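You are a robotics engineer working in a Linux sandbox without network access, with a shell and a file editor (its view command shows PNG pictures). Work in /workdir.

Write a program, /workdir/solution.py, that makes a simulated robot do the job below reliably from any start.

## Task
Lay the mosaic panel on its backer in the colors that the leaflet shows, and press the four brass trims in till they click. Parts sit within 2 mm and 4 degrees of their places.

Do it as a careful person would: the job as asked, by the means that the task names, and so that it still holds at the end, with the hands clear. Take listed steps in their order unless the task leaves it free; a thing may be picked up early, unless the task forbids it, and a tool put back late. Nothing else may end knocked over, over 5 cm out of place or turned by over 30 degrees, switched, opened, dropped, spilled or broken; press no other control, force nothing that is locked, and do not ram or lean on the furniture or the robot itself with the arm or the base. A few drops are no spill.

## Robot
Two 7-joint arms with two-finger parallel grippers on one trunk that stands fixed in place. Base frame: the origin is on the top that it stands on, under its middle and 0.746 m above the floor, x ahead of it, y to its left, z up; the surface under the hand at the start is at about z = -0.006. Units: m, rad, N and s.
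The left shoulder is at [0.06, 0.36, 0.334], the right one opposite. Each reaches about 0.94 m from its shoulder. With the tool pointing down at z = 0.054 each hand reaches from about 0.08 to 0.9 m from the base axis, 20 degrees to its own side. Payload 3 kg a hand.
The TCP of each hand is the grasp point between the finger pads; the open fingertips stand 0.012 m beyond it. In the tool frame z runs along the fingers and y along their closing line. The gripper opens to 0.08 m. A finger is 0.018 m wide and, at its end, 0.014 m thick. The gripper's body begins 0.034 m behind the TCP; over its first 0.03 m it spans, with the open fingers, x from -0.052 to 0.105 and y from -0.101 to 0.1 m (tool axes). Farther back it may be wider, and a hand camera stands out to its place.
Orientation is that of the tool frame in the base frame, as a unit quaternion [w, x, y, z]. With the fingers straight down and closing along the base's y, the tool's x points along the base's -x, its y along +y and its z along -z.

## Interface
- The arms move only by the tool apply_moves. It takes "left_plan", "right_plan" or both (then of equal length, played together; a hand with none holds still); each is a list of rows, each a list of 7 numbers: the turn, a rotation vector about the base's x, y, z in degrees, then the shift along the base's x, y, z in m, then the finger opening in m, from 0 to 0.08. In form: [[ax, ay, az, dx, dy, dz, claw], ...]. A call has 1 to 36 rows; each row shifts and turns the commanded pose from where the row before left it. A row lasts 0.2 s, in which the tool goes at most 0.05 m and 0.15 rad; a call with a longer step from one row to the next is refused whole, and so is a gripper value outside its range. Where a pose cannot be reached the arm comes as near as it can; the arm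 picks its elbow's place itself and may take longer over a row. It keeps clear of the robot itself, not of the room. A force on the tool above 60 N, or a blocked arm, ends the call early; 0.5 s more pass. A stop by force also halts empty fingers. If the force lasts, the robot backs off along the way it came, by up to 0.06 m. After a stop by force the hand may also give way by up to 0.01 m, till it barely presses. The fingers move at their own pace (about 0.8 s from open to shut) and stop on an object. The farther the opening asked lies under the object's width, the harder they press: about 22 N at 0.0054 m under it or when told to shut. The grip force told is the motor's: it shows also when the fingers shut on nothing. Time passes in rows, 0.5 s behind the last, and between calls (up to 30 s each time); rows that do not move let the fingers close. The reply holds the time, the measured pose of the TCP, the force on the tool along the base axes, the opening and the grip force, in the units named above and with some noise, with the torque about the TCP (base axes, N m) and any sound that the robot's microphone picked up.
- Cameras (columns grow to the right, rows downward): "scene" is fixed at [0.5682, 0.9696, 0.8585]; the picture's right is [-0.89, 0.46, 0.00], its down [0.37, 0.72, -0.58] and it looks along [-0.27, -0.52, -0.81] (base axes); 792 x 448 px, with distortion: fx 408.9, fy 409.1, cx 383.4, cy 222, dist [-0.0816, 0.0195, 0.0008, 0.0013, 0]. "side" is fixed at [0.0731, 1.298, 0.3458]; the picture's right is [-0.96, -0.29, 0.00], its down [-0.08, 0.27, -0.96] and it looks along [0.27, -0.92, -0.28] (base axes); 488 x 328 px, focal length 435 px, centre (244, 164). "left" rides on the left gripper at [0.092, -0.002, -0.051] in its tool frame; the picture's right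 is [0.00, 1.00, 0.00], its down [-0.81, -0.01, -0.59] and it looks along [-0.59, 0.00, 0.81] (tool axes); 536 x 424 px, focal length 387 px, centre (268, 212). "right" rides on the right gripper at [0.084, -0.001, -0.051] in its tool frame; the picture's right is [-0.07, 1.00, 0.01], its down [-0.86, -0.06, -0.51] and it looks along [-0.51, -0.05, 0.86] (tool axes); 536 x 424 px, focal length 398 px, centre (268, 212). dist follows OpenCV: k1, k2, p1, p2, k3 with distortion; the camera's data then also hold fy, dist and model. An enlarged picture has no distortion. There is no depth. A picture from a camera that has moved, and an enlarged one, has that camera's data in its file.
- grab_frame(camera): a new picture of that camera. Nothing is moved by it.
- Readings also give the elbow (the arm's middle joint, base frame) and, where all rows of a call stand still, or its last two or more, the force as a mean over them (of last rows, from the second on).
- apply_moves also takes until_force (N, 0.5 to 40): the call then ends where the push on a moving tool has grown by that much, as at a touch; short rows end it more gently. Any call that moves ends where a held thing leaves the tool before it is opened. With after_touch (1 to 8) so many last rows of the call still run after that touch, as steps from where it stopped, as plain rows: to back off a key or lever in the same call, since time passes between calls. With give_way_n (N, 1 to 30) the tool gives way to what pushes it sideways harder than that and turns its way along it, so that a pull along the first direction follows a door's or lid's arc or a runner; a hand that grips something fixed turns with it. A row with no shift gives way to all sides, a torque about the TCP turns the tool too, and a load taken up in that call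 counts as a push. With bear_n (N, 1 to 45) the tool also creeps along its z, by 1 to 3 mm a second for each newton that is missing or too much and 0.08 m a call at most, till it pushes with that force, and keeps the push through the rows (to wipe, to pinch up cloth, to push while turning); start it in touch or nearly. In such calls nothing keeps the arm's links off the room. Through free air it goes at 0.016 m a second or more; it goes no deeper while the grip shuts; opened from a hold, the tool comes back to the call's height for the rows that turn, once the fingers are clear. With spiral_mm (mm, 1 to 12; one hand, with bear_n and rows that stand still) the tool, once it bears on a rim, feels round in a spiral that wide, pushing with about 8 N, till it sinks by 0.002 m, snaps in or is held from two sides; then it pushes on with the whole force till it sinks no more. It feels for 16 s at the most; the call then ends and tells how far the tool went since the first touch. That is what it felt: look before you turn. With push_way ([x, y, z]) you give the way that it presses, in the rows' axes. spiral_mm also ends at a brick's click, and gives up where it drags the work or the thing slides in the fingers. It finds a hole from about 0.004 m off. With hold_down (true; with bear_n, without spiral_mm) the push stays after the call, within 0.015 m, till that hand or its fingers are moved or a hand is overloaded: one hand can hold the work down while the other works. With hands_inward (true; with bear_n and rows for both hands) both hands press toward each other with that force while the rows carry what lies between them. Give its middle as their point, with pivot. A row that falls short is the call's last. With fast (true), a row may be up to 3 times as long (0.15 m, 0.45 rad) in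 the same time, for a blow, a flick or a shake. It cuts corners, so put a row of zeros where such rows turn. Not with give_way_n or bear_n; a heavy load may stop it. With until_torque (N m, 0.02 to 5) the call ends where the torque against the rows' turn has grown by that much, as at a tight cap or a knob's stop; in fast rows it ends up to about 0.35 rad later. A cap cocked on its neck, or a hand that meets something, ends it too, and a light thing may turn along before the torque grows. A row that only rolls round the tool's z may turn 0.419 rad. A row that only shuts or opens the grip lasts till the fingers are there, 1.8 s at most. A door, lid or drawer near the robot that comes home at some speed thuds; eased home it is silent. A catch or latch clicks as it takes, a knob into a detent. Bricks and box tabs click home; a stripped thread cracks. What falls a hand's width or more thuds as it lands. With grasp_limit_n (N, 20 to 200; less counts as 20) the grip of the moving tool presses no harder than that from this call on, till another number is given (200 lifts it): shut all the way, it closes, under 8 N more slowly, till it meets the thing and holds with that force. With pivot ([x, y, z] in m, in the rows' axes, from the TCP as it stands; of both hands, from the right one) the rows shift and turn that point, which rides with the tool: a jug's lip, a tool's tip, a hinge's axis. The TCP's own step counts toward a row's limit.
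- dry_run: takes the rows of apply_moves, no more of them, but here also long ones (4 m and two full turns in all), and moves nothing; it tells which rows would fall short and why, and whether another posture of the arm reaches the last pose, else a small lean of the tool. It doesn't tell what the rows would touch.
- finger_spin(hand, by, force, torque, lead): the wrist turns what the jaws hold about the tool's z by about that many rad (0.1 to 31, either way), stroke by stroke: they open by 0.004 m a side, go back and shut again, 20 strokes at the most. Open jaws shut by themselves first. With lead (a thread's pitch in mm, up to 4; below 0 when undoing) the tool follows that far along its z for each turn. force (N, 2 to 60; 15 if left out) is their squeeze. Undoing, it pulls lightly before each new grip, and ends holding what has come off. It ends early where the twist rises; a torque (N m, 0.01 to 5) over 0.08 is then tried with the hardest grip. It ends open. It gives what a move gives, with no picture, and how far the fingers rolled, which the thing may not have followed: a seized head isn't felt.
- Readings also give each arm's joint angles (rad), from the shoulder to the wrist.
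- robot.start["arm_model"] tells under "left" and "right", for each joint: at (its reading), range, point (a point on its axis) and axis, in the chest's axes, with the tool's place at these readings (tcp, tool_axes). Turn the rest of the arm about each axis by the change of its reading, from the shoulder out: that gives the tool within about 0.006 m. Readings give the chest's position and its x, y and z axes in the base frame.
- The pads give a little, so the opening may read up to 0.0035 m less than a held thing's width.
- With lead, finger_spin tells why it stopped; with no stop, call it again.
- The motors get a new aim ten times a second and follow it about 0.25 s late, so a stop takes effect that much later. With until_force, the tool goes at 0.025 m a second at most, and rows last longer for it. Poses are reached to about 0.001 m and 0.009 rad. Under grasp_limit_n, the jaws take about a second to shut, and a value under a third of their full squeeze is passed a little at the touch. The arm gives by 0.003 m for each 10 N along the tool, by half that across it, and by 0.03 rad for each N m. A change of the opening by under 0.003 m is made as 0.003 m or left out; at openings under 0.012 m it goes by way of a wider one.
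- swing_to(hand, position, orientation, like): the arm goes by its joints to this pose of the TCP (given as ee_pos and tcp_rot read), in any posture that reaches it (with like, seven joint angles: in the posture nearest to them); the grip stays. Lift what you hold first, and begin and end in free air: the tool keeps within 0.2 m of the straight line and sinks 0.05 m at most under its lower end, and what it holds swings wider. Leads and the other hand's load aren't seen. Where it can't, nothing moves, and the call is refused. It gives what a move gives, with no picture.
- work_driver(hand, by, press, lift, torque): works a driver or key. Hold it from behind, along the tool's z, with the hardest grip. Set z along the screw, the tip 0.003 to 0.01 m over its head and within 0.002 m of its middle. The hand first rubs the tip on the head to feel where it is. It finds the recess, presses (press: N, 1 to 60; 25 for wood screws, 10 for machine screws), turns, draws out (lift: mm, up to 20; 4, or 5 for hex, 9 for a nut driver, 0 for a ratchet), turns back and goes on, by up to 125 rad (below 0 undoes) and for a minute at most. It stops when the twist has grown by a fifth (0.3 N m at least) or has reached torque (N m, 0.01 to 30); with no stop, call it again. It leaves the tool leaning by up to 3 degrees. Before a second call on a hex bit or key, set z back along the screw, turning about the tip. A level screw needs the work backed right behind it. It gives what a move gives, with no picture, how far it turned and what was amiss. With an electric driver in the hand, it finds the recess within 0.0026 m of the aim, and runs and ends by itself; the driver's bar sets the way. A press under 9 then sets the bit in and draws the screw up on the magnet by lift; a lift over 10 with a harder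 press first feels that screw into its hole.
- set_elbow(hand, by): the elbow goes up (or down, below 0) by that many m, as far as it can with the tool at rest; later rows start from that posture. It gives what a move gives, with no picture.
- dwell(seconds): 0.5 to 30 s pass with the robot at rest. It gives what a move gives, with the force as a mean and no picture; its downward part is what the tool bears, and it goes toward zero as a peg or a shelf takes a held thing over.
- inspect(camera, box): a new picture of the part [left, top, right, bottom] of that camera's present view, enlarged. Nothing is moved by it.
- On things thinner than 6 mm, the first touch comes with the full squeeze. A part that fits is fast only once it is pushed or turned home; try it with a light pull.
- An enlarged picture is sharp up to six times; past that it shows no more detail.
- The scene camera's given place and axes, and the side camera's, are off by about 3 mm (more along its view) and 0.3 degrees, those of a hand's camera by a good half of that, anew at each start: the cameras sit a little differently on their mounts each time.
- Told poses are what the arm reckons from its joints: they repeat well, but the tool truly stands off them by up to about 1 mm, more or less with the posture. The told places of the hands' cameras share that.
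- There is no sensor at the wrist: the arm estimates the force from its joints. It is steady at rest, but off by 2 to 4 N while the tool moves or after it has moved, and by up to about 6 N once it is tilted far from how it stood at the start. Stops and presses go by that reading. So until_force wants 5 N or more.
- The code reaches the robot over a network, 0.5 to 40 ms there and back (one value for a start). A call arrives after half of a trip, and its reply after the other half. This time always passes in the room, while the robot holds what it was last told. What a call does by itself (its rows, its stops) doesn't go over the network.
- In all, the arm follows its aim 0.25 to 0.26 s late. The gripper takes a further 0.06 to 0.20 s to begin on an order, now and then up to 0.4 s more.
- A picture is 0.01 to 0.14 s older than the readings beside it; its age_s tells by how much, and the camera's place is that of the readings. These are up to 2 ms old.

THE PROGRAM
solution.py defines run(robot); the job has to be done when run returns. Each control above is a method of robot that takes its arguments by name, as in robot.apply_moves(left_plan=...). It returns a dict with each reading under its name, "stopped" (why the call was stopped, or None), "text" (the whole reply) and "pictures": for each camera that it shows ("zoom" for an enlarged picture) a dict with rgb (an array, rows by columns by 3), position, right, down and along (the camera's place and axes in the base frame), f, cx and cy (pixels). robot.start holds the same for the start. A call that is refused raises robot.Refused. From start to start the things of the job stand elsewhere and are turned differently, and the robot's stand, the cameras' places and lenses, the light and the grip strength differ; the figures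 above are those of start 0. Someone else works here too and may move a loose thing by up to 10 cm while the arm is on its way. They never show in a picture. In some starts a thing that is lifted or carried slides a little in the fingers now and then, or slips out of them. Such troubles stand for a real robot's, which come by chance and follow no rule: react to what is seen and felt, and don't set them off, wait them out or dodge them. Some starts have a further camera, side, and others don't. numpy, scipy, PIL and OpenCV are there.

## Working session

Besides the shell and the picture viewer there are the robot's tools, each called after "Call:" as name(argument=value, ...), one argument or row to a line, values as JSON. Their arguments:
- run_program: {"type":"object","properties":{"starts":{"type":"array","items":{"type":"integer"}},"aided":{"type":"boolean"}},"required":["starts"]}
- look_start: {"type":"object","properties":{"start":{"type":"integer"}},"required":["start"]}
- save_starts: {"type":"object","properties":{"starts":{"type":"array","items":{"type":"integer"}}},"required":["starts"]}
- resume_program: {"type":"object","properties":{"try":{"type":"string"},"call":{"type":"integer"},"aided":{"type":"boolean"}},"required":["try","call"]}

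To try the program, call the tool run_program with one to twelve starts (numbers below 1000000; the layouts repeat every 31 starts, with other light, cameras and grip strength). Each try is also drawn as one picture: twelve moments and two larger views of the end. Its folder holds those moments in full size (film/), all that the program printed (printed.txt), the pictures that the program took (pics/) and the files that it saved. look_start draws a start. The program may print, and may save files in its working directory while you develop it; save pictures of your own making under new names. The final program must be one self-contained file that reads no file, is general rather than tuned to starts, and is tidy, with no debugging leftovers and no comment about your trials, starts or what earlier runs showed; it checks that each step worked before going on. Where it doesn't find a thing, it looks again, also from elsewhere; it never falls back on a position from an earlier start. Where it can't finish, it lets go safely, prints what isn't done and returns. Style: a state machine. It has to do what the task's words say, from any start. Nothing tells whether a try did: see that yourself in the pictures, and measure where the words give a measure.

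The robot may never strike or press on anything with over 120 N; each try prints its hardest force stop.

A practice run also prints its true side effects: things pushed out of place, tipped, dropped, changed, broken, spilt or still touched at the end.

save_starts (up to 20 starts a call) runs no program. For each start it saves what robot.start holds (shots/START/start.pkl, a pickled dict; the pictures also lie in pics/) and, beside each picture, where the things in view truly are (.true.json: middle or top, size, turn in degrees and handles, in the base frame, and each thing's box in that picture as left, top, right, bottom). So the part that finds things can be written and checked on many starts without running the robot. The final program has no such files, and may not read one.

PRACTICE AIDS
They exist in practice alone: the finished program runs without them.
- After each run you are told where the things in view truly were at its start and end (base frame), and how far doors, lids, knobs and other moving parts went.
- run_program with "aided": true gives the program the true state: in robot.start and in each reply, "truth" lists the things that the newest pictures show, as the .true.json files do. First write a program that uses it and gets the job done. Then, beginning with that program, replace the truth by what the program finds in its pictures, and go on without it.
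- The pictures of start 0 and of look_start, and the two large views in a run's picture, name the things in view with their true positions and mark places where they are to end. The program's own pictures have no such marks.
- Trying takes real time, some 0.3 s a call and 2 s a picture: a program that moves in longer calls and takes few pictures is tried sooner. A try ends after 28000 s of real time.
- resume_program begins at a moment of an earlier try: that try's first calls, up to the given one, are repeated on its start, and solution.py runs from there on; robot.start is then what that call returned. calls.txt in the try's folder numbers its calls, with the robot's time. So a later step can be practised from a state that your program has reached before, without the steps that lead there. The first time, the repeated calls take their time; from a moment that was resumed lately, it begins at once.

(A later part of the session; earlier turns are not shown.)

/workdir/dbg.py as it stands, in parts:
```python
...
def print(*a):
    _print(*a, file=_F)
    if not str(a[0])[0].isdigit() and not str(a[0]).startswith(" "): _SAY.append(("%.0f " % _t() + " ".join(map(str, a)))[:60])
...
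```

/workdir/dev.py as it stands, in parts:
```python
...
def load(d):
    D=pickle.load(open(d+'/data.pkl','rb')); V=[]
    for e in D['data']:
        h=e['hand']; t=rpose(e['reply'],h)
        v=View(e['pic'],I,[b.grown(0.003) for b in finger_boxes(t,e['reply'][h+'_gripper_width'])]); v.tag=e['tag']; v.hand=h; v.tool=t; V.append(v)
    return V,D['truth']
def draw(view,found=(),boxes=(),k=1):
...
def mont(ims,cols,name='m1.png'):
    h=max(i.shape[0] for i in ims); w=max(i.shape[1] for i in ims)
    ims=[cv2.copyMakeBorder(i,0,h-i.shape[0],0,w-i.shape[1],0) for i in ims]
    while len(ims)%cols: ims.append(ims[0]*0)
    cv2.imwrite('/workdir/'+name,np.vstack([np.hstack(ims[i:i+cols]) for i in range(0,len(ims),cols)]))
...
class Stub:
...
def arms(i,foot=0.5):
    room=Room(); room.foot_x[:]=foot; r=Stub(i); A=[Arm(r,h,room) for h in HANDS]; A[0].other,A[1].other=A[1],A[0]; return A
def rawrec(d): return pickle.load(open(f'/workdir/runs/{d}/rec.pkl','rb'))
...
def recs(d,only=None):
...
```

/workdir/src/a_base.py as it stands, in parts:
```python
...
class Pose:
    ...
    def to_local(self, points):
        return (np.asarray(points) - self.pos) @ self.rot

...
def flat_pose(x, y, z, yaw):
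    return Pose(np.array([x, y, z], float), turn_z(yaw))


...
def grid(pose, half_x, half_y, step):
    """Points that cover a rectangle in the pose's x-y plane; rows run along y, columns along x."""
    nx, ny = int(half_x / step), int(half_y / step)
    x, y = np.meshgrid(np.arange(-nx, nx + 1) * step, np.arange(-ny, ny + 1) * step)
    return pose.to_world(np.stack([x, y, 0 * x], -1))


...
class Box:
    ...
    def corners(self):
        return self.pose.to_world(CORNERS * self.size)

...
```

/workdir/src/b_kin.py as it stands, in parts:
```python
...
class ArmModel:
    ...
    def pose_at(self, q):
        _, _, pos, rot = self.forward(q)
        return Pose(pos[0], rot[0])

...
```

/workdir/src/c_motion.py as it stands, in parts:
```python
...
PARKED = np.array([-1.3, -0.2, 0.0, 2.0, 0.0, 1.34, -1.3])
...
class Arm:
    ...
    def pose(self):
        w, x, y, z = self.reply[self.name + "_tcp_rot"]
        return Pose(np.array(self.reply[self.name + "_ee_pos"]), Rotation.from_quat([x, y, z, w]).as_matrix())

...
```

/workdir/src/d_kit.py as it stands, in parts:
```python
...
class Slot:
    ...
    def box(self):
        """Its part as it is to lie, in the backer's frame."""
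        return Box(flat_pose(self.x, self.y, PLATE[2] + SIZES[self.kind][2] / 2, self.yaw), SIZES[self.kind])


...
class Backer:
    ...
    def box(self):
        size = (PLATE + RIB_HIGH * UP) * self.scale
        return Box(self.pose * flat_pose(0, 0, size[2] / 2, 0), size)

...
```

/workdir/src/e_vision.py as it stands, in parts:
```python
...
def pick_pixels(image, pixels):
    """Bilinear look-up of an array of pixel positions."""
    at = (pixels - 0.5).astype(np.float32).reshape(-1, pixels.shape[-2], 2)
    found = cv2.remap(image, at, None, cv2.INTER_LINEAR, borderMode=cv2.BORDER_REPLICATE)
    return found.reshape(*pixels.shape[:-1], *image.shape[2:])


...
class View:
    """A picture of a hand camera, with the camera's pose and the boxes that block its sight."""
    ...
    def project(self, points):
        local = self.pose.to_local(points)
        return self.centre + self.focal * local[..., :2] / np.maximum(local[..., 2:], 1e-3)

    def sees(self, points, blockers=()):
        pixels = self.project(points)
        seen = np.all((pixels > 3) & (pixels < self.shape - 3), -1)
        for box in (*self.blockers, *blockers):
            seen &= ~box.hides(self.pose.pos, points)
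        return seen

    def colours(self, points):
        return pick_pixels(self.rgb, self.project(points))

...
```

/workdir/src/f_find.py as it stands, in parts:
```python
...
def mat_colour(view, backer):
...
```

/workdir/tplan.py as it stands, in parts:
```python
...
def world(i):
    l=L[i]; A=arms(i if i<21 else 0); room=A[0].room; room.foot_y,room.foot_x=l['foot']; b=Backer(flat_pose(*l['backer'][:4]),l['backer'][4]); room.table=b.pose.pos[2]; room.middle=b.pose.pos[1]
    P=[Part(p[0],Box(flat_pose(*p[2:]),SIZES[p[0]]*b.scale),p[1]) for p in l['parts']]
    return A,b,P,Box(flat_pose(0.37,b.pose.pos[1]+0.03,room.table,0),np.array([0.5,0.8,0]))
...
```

Call:
run_program(
  starts=[0,1,3],
  aided=true,
)

```text
start 0: the program crashed; ended at 244 s after 160 calls; force stops 0; side effects: none; picture: runs/029_start0/film.png
truly, at the start (base frame, m): ribbed backer middle [0.407, 0.365, 0.002], turned -104.0 degrees; long white tile middle [0.406, 0.744, -0.001], turned -88.0 degrees; short black tile middle [0.393, 0.149, -0.001], turned -87.0 degrees; medium brown tile middle [0.355, 0.728, -0.001], turned -113.0 degrees; medium green tile middle [0.308, 0.113, -0.001], turned -167.0 degrees; long brown tile middle [0.521, 0.712, -0.001], turned -98.0 degrees; short white tile middle [0.329, 0.187, -0.001], turned -112.0 degrees; short brown tile middle [0.293, 0.2, -0.001], turned -107.0 degrees; medium white tile middle [0.284, 0.774, -0.001], turned -117.0 degrees; long black tile middle [0.339, 0.613, -0.001], turned 76.0 degrees; long green tile middle [0.434, 0.134, -0.001], turned 85.0 degrees; medium black tile middle [0.386, 0.561, -0.001], turned -123.0 degrees; short brown tile middle [0.195, 0.235, -0.001], turned -92.0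 degrees; medium brown tile middle [0.219, 0.587, -0.001], turned -118.0 degrees; short green tile middle [0.459, 0.668, -0.001], turned 121.0 degrees; long white tile middle [0.5, 0.593, -0.001], turned 94.0 degrees
truly, at the end (base frame, m): ribbed backer middle [0.407, 0.365, 0.002], turned -104.0 degrees; long white tile middle [0.406, 0.744, -0.001], turned -88.0 degrees; short black tile middle [0.393, 0.149, -0.001], turned -87.0 degrees; medium brown tile middle [0.355, 0.728, -0.001], turned -113.0 degrees; medium green tile middle [0.308, 0.113, -0.001], turned -167.0 degrees; long brown tile middle [0.521, 0.712, -0.001], turned -98.0 degrees; short white tile middle [0.329, 0.187, -0.001], turned -112.0 degrees; short brown tile middle [0.293, 0.2, -0.001], turned -107.0 degrees; medium white tile middle [0.284, 0.774, -0.001], turned -117.0 degrees; long black tile middle [0.339, 0.613, -0.001], turned 76.0 degrees; long green tile middle [0.434, 0.134, -0.001], turned 85.0 degrees; medium black tile middle [0.386, 0.561, -0.001], turned -123.0 degrees; short brown tile middle [0.195, 0.235, -0.001], turned -92.0 degrees; medium brown tile middle [0.219, 0.587, -0.001], turned -118.0 degrees; short green tile middle [0.459, 0.668, -0.001], turned 121.0 degrees; long white tile middle [0.5, 0.593, -0.001], turned 94.0 degrees
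0 
Traceback (most recent call last):
  File "solution.py", line 2125, in run
    Job(_Robot(robot)).run()
    ~~~~~~~~~~~~~~~~~~~~~~^^
  File "solution.py", line 1528, in run
    state = state()
  File "solution.py", line 2078, in g
    try: r = f(j)
             ~^^^
  File "solution.py", line 1834, in put
    self.suspect = [move.goal.pose.pos] * move.part.stray
                   ~~~~~~~~~~~~~~~~~~~~~^~~~~~~~~~~~~~~~~
TypeError: can't multiply sequence by non-int of type 'numpy.bool'

start 1: the program crashed; ended at 647 s after 373 calls; force stops 1, the hardest at 70 N; side effects: none; picture: runs/029_start1/film.png
truly, at the start (base frame, m): ribbed backer middle [0.355, -0.121, 0.002], turned -93.0 degrees; long white tile middle [0.436, 0.084, -0.001], turned 67.0 degrees; short black tile middle [0.35, -0.362, -0.001], turned -114.0 degrees; medium brown tile middle [0.46, 0.199, -0.001], turned -89.0 degrees; medium green tile middle [0.268, 0.26, -0.001], turned -86.0 degrees; long brown tile middle [0.416, -0.341, -0.001], turned -87.0 degrees; short white tile middle [0.236, -0.317, -0.001], turned -116.0 degrees; short brown tile middle [0.118, -0.206, -0.001], turned -141.0 degrees; medium white tile middle [0.131, 0.16, -0.001], turned -75.0 degrees; long black tile middle [0.273, 0.126, -0.001], turned 85.0 degrees; long green tile middle [0.392, 0.127, -0.001], turned -100.0 degrees; medium black tile middle [0.228, 0.127, -0.001], turned -100.0 degrees; short brown tile middle [0.285, -0.299, -0.001], turned -93.0 degrees; medium brown tile middle [0.347, 0.258, -0.001], turned -96.0 degrees; short green tile middle [0.386, 0.232, -0.001], turned -98.0 degrees; long white tile middle [0.318, 0.092, -0.001], turned -94.0 degrees
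truly, at the end (base frame, m): ribbed backer middle [0.355, -0.121, 0.002], turned -93.0 degrees; long white tile middle [0.436, 0.084, -0.001], turned 67.0 degrees; short black tile middle [0.35, -0.362, -0.001], turned -114.0 degrees; medium brown tile middle [0.46, 0.199, -0.001], turned -89.0 degrees; medium green tile middle [0.268, 0.26, -0.001], turned -86.0 degrees; long brown tile middle [0.416, -0.341, -0.001], turned -87.0 degrees; short white tile middle [0.236, -0.317, -0.001], turned -116.0 degrees; short brown tile middle [0.118, -0.206, -0.001], turned -141.0 degrees; medium white tile middle [0.131, 0.16, -0.001], turned -75.0 degrees; long black tile middle [0.273, 0.126, -0.001], turned 85.0 degrees; long green tile middle [0.39, 0.129, 0.005], turned 88.0 degrees; medium black tile middle [0.228, 0.127, -0.001], turned -100.0 degrees; short brown tile middle [0.285, -0.299, -0.001], turned -93.0 degrees; medium brown tile middle [0.347, 0.258, -0.001], turned -96.0 degrees; short green tile middle [0.386, 0.232, -0.001], turned -98.0 degrees; long white tile middle [0.318, 0.092, -0.001], turned -94.0 degrees
2 281 put: the hand has no room there; 383 fish: the long trim was not caught
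Traceback (most recent call last):
  File "solution.py", line 2125, in run
    Job(_Robot(robot)).run()
    ~~~~~~~~~~~~~~~~~~~~~~^^
  File "solution.py", line 1528, in run
    state = state()
  File "solution.py", line 2078, in g
    try: r = f(j)
             ~^^^
  File "solution.py", line 1834, in put
    self.suspect = [move.goal.pose.pos] * move.part.stray
                   ~~~~~~~~~~~~~~~~~~~~~^~~~~~~~~~~~~~~~~
TypeError: can't multiply sequence by non-int of type 'numpy.bool'

start 3: the program crashed; ended at 260 s after 169 calls; force stops 0; side effects: kick leg1 tipped; kick leg2 tipped; kick leg1 was pushed out of place; kick leg2 was pushed out of place; picture: runs/029_start3/film.png
truly, at the start (base frame, m): ribbed backer middle [0.405, 0.46, 0.007], turned -95.0 degrees; long white tile middle [0.478, 0.691, 0.004], turned -102.0 degrees; short black tile middle [0.31, 0.257, 0.004], turned -93.0 degrees; medium brown tile middle [0.434, 0.813, 0.004], turned 100.0 degrees; medium green tile middle [0.514, 0.816, 0.004], turned -108.0 degrees; long brown tile middle [0.229, 0.674, 0.004], turned -111.0 degrees; short white tile middle [0.324, 0.789, 0.004], turned 107.0 degrees; short brown tile middle [0.261, 0.265, 0.004], turned -105.0 degrees; medium white tile middle [0.4, 0.244, 0.004], turned 91.0 degrees; long black tile middle [0.384, 0.835, 0.004], turned -94.0 degrees; long green tile middle [0.309, 0.689, 0.004], turned -105.0 degrees; medium black tile middle [0.155, 0.265, 0.004], turned -90.0 degrees; short brown tile middle [0.222, 0.83, 0.004], turned 50.0 degrees; medium brown tile middle [0.417, 0.669, 0.004], turned -99.0 degrees; short green tile middle [0.449, 0.231, 0.004], turned -103.0 degrees; long white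 tile middle [0.36, 0.708, 0.004], turned -100.0 degrees
truly, at the end (base frame, m): ribbed backer middle [0.405, 0.46, 0.007], turned -95.0 degrees; long white tile middle [0.478, 0.691, 0.004], turned -102.0 degrees; short black tile middle [0.31, 0.257, 0.004], turned -93.0 degrees; medium brown tile middle [0.434, 0.813, 0.004], turned 100.0 degrees; medium green tile middle [0.514, 0.816, 0.004], turned -108.0 degrees; long brown tile middle [0.229, 0.674, 0.004], turned -111.0 degrees; short white tile middle [0.324, 0.789, 0.004], turned 107.0 degrees; short brown tile middle [0.261, 0.265, 0.004], turned -105.0 degrees; medium white tile middle [0.4, 0.244, 0.004], turned 91.0 degrees; long black tile middle [0.384, 0.835, 0.004], turned -94.0 degrees; long green tile middle [0.309, 0.689, 0.004], turned -105.0 degrees; medium black tile middle [0.155, 0.265, 0.004], turned -90.0 degrees; short brown tile middle [0.222, 0.83, 0.004], turned 50.0 degrees; medium brown tile middle [0.417, 0.669, 0.004], turned -99.0 degrees; short green tile middle [0.449, 0.231, 0.004], turned -103.0 degrees; long white tile middle [0.36, 0.708, 0.004], turned -100.0 degrees
0 
Traceback (most recent call last):
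  File "solution.py", line 2125, in run
    Job(_Robot(robot)).run()
    ~~~~~~~~~~~~~~~~~~~~~~^^
  File "solution.py", line 1528, in run
    state = state()
  File "solution.py", line 2078, in g
    try: r = f(j)
             ~^^^
  File "solution.py", line 1834, in put
    self.suspect = [move.goal.pose.pos] * move.part.stray
                   ~~~~~~~~~~~~~~~~~~~~~^~~~~~~~~~~~~~~~~
TypeError: can't multiply sequence by non-int of type 'numpy.bool'
```

```bash
cd /workdir && grep -v "true\|#" runs/029_start3/log.txt | cut -c1-130 | tail -n +7; echo; grep -v "true\|wanted" runs/029_start1/log.txt | cut -c1-120 | tail -n +9 | grep -v "regain\|let_go"; ls runs/029_start3/film
```

```text
 101.2 survey
    parts 19 of 19, cpu 7.0
 130.6 FORCE short trim left [0.402 0.16  0.008] [True, False]
 130.6 fish
 146.8 hand_over
    advanced right [ 0.3548 -0.0063  0.156 ] F [-0.4  0.6 -0.6] w 0.0348 
      wanted [ 0.355  -0.0062  0.1562]
    advanced left [0.2445 0.0589 0.2086] F [1.5 0.7 0.4] w 0.0189 
 163.6 put
    touch 3.7 over table, 8.3 over lowest
    hand_overs 544 upside down 272
 212.1 CHOOSE right fish None short trim [0.291 0.11 ] [ 0.009 -0.11 ] lean 0 cost 4.8 cpu 2.6
 212.1 fish
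 226.0 hand_over
    advanced left [0.3551 0.0056 0.1561] F [1.3 2.  2.4] w 0.0352 
      wanted [0.355  0.0055 0.1555]
    advanced right [ 0.2449 -0.0566  0.2073] F [ 0.4  1.7 -1. ] w 0.0229 
 245.9 put
    touch 4.5 over table, 7.5 over lowest

 143.4 FORCE short trim right [ 0.284 -0.451  0.002] [False, True]
 143.4 fish
 164.6 hand_over
    advanced left [0.2453 0.0067 0.156 ] F [-2.3 -0.6 -1.1] w 0.0347 
    advanced right [ 0.3547 -0.0578  0.2083] F [ 0.9 -0.3  0.4] w 0.0181 
 184.1 put
    REFUSED left [0.238 0.085 0.067] [ 0.53  0.42  0.61  2.42  2.54 -0.43  0.02] it found no way there; nothing moved
    touch 3.1 over table, 7.5 over lowest
    #26 stray brass 129 0.97 (array([0.19 , 0.208, 0.006]), 'yaw 87 tilt 2 h 12')
    hand_overs 110 upside down 66
 249.8 CHOOSE right fish None short trim [0.19  0.208] [ 0.11  -0.208] lean 0 cost 5.3 cpu 1.6
 249.8 fish
 261.4 hand_over
    advanced left [0.3542 0.0058 0.1561] F [-2.  -1.5 -2.1] w 0.0352 
    advanced right [ 0.2449 -0.0573  0.2063] F [0.7 2.  0.4] w 0.022 
 281.3 put
put: the hand has no room there
    heard None | stopped stopped in row 24 (left hand): the force on the tool passed its limit 
    touch 32.3 over table, 37.3 over lowest
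    #29 backer 0.88 d [ 0.4 -0.  -0. ] -0.03 deg
    #32 stray brass 129 0.95 (array([ 0.302, -0.007,  0.024]), 'yaw 1 tilt 7 h 16')
 337.9 CHOOSE right fish None short trim [ 0.302 -0.007] [-0.112  0.216] lean 0 cost 0.7 cpu 0.7
 337.9 fish
 349.6 put
    touch 7.9 over table, 7.5 over lowest
    #35 stray brass 129 0.96 (array([0.19 , 0.209, 0.008]), 'yaw 87 tilt 1 h 16')
 370.9 FORCE long trim right [ 0.236 -0.105  0.002] [False, False]
 370.9 fish
fish: the long trim was not caught
    #36 backer 0.86 d [-0.4  0.5 -0. ] 0.09 deg
    #39 stray brass 256 0.00 None
 419.0 survey
    parts 19 of 19, cpu 5.5
 450.4 FORCE long tile right [ 0.392  0.126 -0.001] [True, False]
 450.4 fish
 474.3 hand_over
    advanced left [ 0.3306 -0.0232  0.154 ] F [-0.1 -2.1 -0.4] w 0.0351 
    advanced right [ 0.2334 -0.0122  0.2059] F [0.8 0.9 2. ] w 0.0291 
 496.1 put
    touch 4.5 over table, 8.0 over lowest
    #50 stray green 97 0.96 (array([0.39 , 0.129, 0.012]), 'yaw 88 tilt 3 h 23')
 527.5 CHOOSE right tip_over None long tile [0.39  0.129] [ 0.02  -0.001] lean 0 cost 0.4 cpu 0.0
 527.5 tip_over
    #53 stray green 97 0.95 (array([0.405, 0.129, 0.011]), 'yaw 88 tilt 4 h 23')
 572.8 CHOOSE right tip_over None long tile [0.405 0.129] [-0.02   0.001] lean 0 cost 0.4 cpu 0.0
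 572.8 tip_over
    #56 stray green 97 0.96 (array([0.391, 0.129, 0.012]), 'yaw 88 tilt 1 h 23')
 619.5 CHOOSE right fish None long tile [0.391 0.129] [-0.001 -0.   ] lean 0 cost 0.5 cpu 0.6
 619.5 fish
 641.0 put
    touch 15.1 over table, 8.1 over lowest
00_0s.png
01_19s.png
02_40s.png
03_53s.png
04_73s.png
05_94s.png
06_118s.png
07_145s.png
08_170s.png
09_191s.png
10_223s.png
11_260s.png
```

View /workdir/runs/029_start3/film.png

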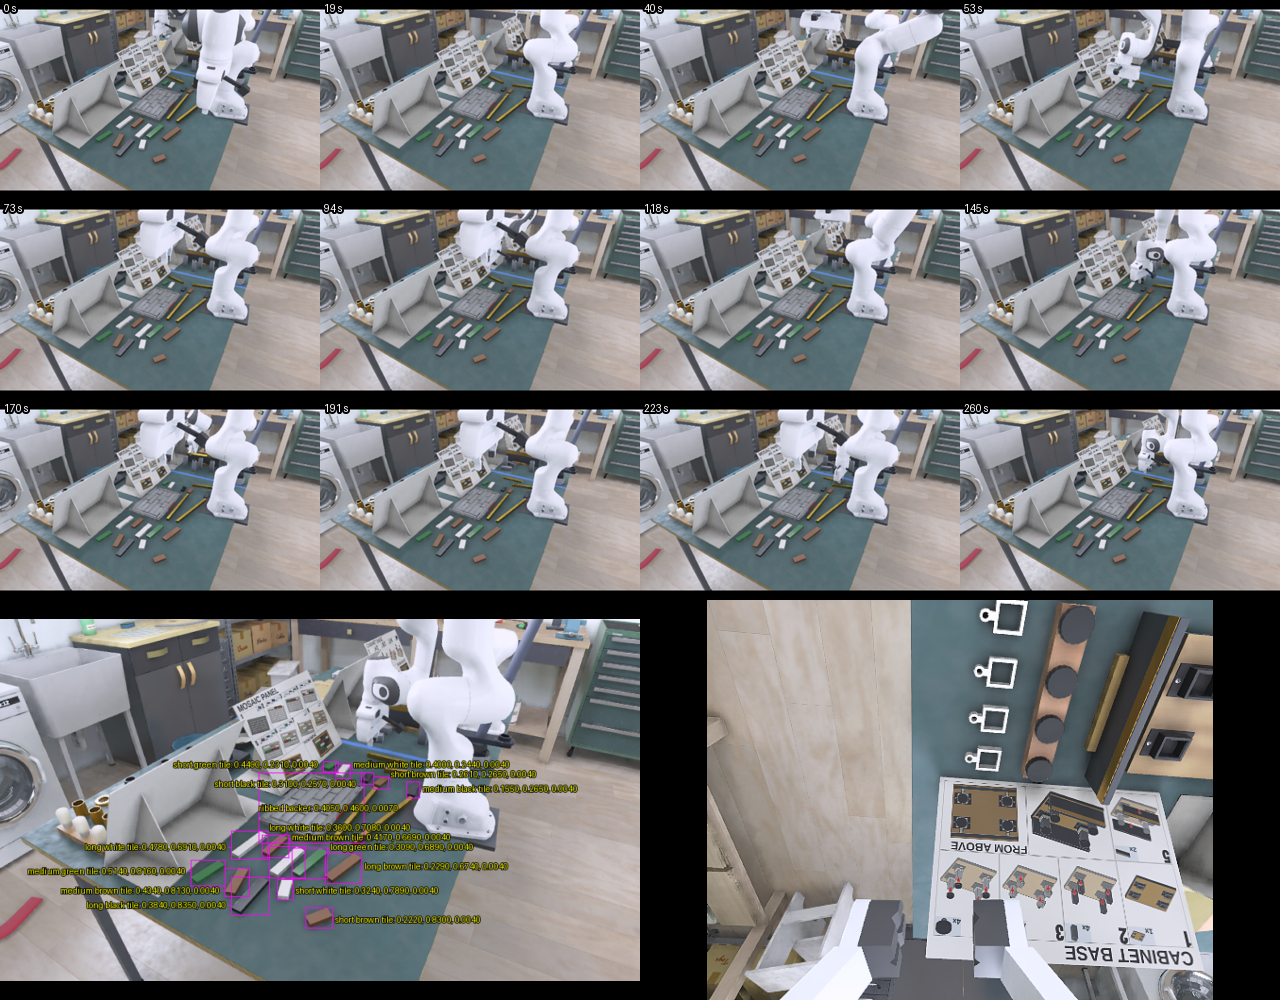

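```bash
cd /workdir && cat > t45.py <<'E'
from dev import *
R=rawrec('029_start3')
print([(n,e['state'][:4],e['hand'][0],round(e['t']),e['tool'][0].round(2).tolist()) for n,e in enumerate(R) if e['tool'][0][1]<0.2])
def g(v):
    im=draw(v)
    for y in np.arange(-0.4,0.21,0.1):
        p=v.project(np.array([[0.15,y,0],[0.5,y,0]])).astype(int)
        if np.abs(p).max()<3000: cv2.line(im,p[0].tolist(),p[1].tolist(),(0,0,255),1); cv2.putText(im,'%.1f'%y,((p[0]+p[1])//2).tolist(),0,0.5,(0,255,255),1)
    cv2.putText(im,'#%d t=%d'%(v.n,v.t),(5,20),0,0.6,(255,0,255),2)
    return cv2.resize(im,None,fx=.7,fy=.7,interpolation=cv2.INTER_AREA)
N=[n for n,e in enumerate(R) if e['state']=='search']
S=[n for n,e in enumerate(R) if e['state']=='survey']
mont([g(v) for v in recs(R,[0,1,S[0]]+N[:3])],3)
E
python t45.py
```

```text
[(0, 'find', 'l', 16, [0.32, -0.02, 0.38]), (1, 'find', 'l', 20, [0.32, -0.16, 0.38]), (2, 'find', 'l', 24, [0.32, 0.12, 0.38]), (9, 'scou', 'l', 45, [0.32, 0.03, 0.38]), (20, 'surv', 'r', 106, [0.3, 0.13, 0.38]), (21, 'surv', 'l', 118, [0.32, 0.18, 0.38]), (26, 'hand', 'r', 159, [0.35, -0.01, 0.16]), (27, 'hand', 'l', 160, [0.25, 0.01, 0.16]), (28, 'sear', 'r', 186, [0.31, 0.13, 0.21]), (29, 'sear', 'l', 199, [0.29, 0.12, 0.22]), (30, 'sear', 'r', 212, [0.29, 0.08, 0.21]), (31, 'hand', 'l', 241, [0.36, 0.01, 0.16]), (32, 'hand', 'r', 242, [0.24, -0.01, 0.16])]
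```

View /workdir/m1.png

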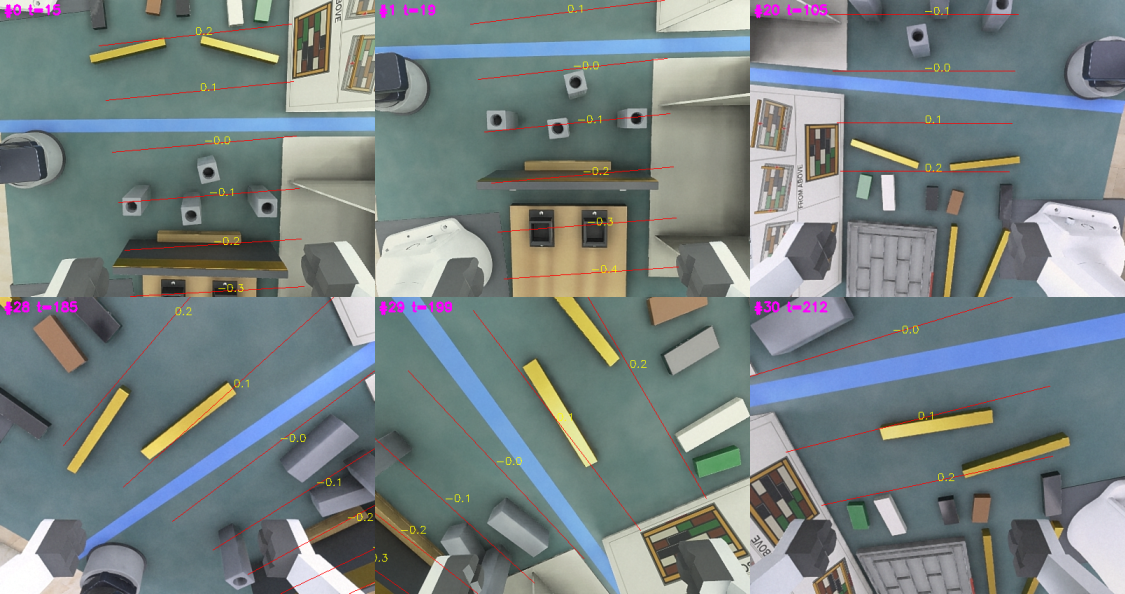

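```bash
cd /workdir && cat > t46.py <<'E'
from tplan import *
ims=[]
for i in range(21):
    s=Stub(i).start; A,b,P,bench=world(i); room=A[0].room
    slope=np.polyfit(room.foot_y,room.foot_x,1)[0] if len(room.foot_y)>3 else 0
    F=flat_pose(*b.pose.pos,b.pose.yaw+np.pi/2)
    pts=grid(F,0.3,0.9,0.005); best=None; out=np.zeros((*pts.shape[:2],3)); 
    for cam in ('scene','left','right'):
        p=s['pictures'][cam]; v=View(p,I,[]); px=v.project(pts); ok=v.sees(pts)
        if p.get('dist') is not None:
            n=(px-v.centre)/v.focal; r2=(n**2).sum(-1,keepdims=True); px=v.centre+v.focal*n*(1+p['dist'][0]*r2+p['dist'][1]*r2**2)
        c=pick_pixels(v.rgb,px); out[ok]=c[ok]
    ys=np.concatenate([F.to_local(p.box.corners())[:,1] for p in P])
    lg=np.log(out+10); blue=((lg[...,2]-lg[...,1]>0.25)&(lg[...,2]-lg[...,0]>0.4)).sum(1); y=np.arange(-180,181)*0.005
    print(i,'by %.2f yaw %.0f stand %.0f'%(b.pose.pos[1],np.degrees(F.yaw),-np.degrees(slope)),'parts %.2f %.2f'%(ys.min(),ys.max()),'tape',y[:len(blue)][(blue>12)&(blue==ndimage.maximum_filter(blue,21))].round(2))
    ims.append(out[::-1,::-1,::-1].transpose(1,0,2).astype(np.uint8).copy())
    for k in (-0.45,0.55): cv2.line(ims[-1],(int(180-k/0.005),0),(int(180-k/0.005),20),(0,0,255),2)
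mont(ims,3)
E
python t46.py
```

```text
0 by 0.36 yaw -14 stand -8 parts -0.40 0.41 tape []
1 by -0.12 yaw -3 stand -6 parts -0.36 0.41 tape [-0.42]
2 by 0.41 yaw 0 stand -1 parts -0.32 0.43 tape [-0.44]
3 by 0.46 yaw -5 stand -6 parts -0.32 0.42 tape [-0.44]
4 by -0.10 yaw -2 stand -2 parts -0.38 0.45 tape [-0.42]
5 by 0.04 yaw -7 stand -8 parts -0.32 0.44 tape [-0.42]Traceback (most recent call last):
  File "/workdir/t46.py", line 4, in <module>
    s=Stub(i).start; A,b,P,bench=world(i); room=A[0].room
                                 ~~~~~^^^
  File "/workdir/tplan.py", line 5, in world
    l=L[i]; A=arms(i if i<21 else 0); room=A[0].room; room.foot_y,room.foot_x=l['foot']; b=Backer(flat_pose(*l['backer'][:4]),l['backer'][4]); room.table=b.pose.pos[2]; room.middle=b.pose.pos[1]
      ~^^^
KeyError: 6
```

View /workdir/m1.png

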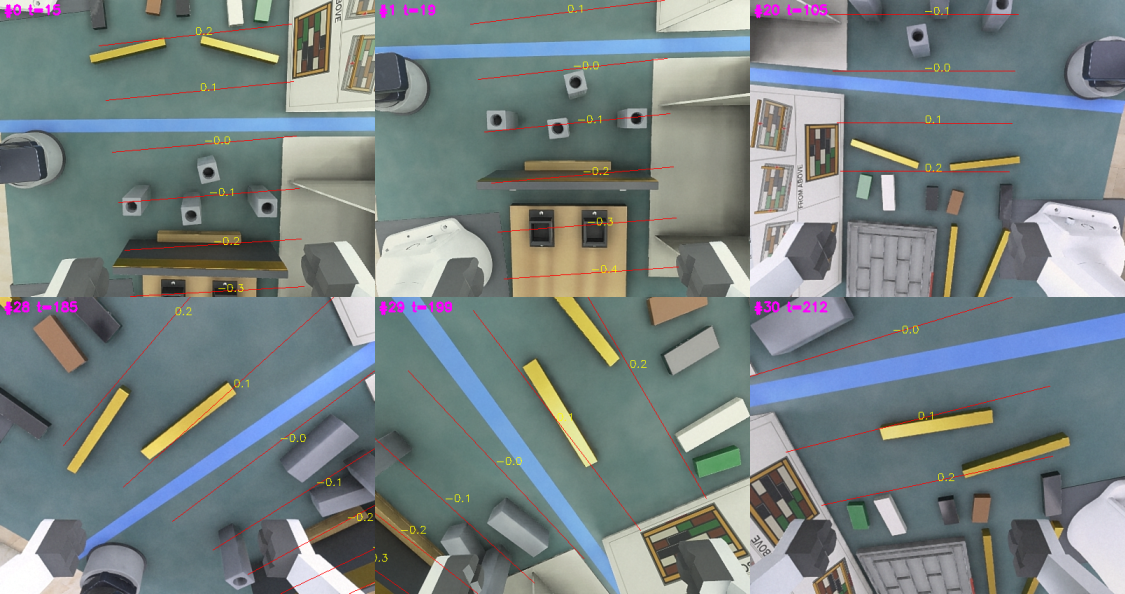

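```bash
cd /workdir && ls shots/6/pics | head -3; python - <<'E'
s=open('t46.py').read()
s=s.replace("A,b,P,bench=world(i); room=A[0].room","T=[t for f in glob.glob(f'shots/{i}/pics/*.true.json') for t in (lambda j: j if isinstance(j,list) else j['things'])(json.load(open(f)))]; B=[t for t in T if 'backer' in t['name']]\n    if not B: print(i,'none'); continue\n    b=Backer(flat_pose(*B[0]['centre'],np.radians(B[0]['yaw'])),1)")
s=s.replace("    slope=np.polyfit(room.foot_y,room.foot_x,1)[0] if len(room.foot_y)>3 else 0\n","").replace("np.concatenate([F.to_local(p.box.corners())[:,1] for p in P])","F.to_local([t['centre'] for t in T])[:,1]").replace(" stand %.0f","").replace(",-np.degrees(slope)","").replace("from tplan import *","from dev import *\nimport json")
open('t46.py','w').write(s)
E
python t46.py
```

```text
000_left.json
000_left.png
000_left.true.json
0 by 0.36 yaw -14 parts -0.27 0.37 tape []
1 by -0.12 yaw -3 parts -0.24 0.38 tape [-0.41]
2 by 0.41 yaw 0 parts -0.24 0.39 tape [-0.43]
3 by 0.46 yaw -5 parts -0.22 0.37 tape [-0.42]
4 by -0.10 yaw -2 parts -0.24 0.42 tape [-0.41 -0.4 ]
5 by 0.04 yaw -6 parts -0.26 0.39 tape [-0.4 -0.4]
6 by -0.09 yaw -8 parts -0.27 0.37 tape []
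7 by -0.08 yaw 1 parts -0.23 0.37 tape []
8 by 0.40 yaw -5 parts -0.25 0.37 tape []
9 by -0.06 yaw 2 parts -0.37 0.39 tape [-0.44]
10 by -0.12 yaw -4 parts -0.22 0.39 tape [-0.42]
11 by -0.05 yaw 10 parts -0.28 0.39 tape []
12 by 0.40 yaw -2 parts -0.36 0.36 tape [-0.42]
13 by 0.12 yaw 0 parts -0.25 0.39 tape [-0.43]
14 by 0.40 yaw -4 parts -0.24 0.39 tape [-0.44]
15 by -0.03 yaw -1 parts -0.22 0.37 tape [-0.44]
16 by -0.04 yaw 6 parts -0.27 0.39 tape [-0.43]
17 by -0.02 yaw -7 parts -0.23 0.40 tape [-0.42 -0.42]
18 by -0.04 yaw -6 parts -0.26 0.41 tape [-0.43]
19 by -0.10 yaw -6 parts -0.36 0.40 tape []
20 by -0.06 yaw 5 parts -0.28 0.38 tape [-0.44]
```

View /workdir/m1.png

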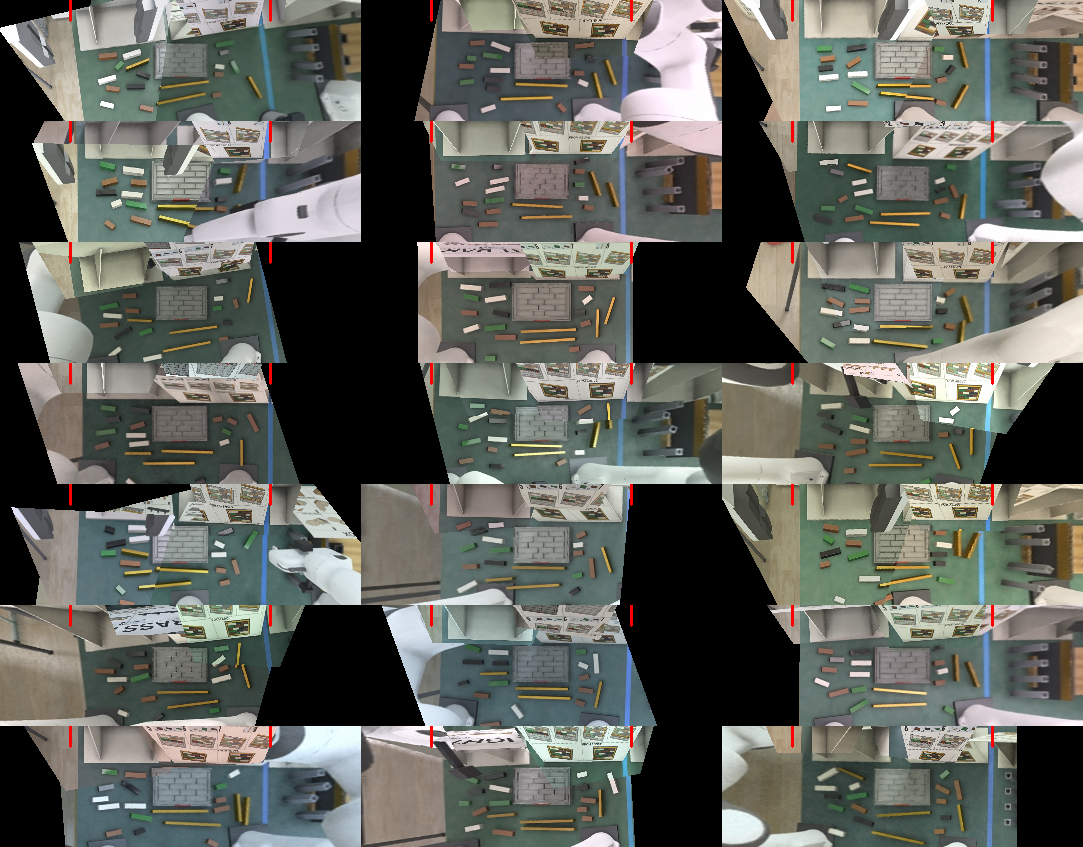

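```bash
cd /workdir && cat > t47.py <<'E'
from dev import *
A=arms(3); a=A[1]; t=a.model.pose_at(PARKED); print(t.pos,np.degrees(t.yaw),np.degrees(t.tilt)); cam=t*a.camera; p=Stub(3).start['pictures']['right']
def ray(u,v): 
    u=(u-707)*536/506; v=(v-600)*424/400; return cam.rot@[(u-268)/p['f'],(v-212)/p['f'],1]
b=[cam.pos+r*(0-cam.pos[2])/r[2] for r in (ray(940,778),ray(1160,795))]; print('foot',b)
w=b[1]-b[0]; r0,r1=ray(926,958),ray(1207,968); k=np.linalg.lstsq(np.c_[-r0,r1],w,rcond=None)[0]; print('top',cam.pos+k[0]*r0,cam.pos+k[1]*r1)
for i in range(6):
    R=rawrec(f'028_start{i}'); V=recs(R,[n for n,e in enumerate(R) if e['state']=='scout']); B=V[0].backer
    for v in V[3:5]:
        pts=grid(flat_pose(B.pose.pos[0]-0.06,B.pose.pos[1]-0.43,0,0),0.12,0.1,0.003); sh=np.log((v.colours(pts)+1)/mat_colour(v,B)); bl=(sh[...,2]-sh[...,1])*v.sees(pts)
        print(i,v.n,np.percentile(bl.max(0),[10,50,90]).round(2),np.percentile(bl,[50,75]).round(2),end=' | ')
    print()
E
python t47.py
```

```text
[ 0.1938 -0.8409  0.4465] -179.97472714101605 0.09669448738043392
foot [array([ 0.4094, -0.8753,  0.    ]), array([ 0.4465, -0.4568,  0.    ])]
top [ 0.5516 -0.8858  0.2609] [ 0.586  -0.4672  0.2558]
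0 7 [0.27 0.27 0.27] [0.   0.01] | 0 8 [0.22 0.23 0.24] [0.   0.02] | 
1 4 [0.05 0.05 0.06] [0.   0.03] | 1 5 [0.47 0.48 0.49] [0.01 0.02] | 
2 8 [0.34 0.36 0.37] [0.01 0.02] | 2 9 [0.37 0.38 0.41] [0.   0.01] | 
3 8 [0.42 0.43 0.45] [0.01 0.02] | 3 9 [0.32 0.34 0.36] [0.01 0.02] | 
4 4 [0.06 0.06 0.07] [0. 0.] | 4 5 [0.45 0.46 0.47] [0.02 0.03] | 
5 4 [0.39 0.4  0.41] [0.02 0.04] | 5 5 [0.39 0.4  0.41] [0.02 0.04] | 
```

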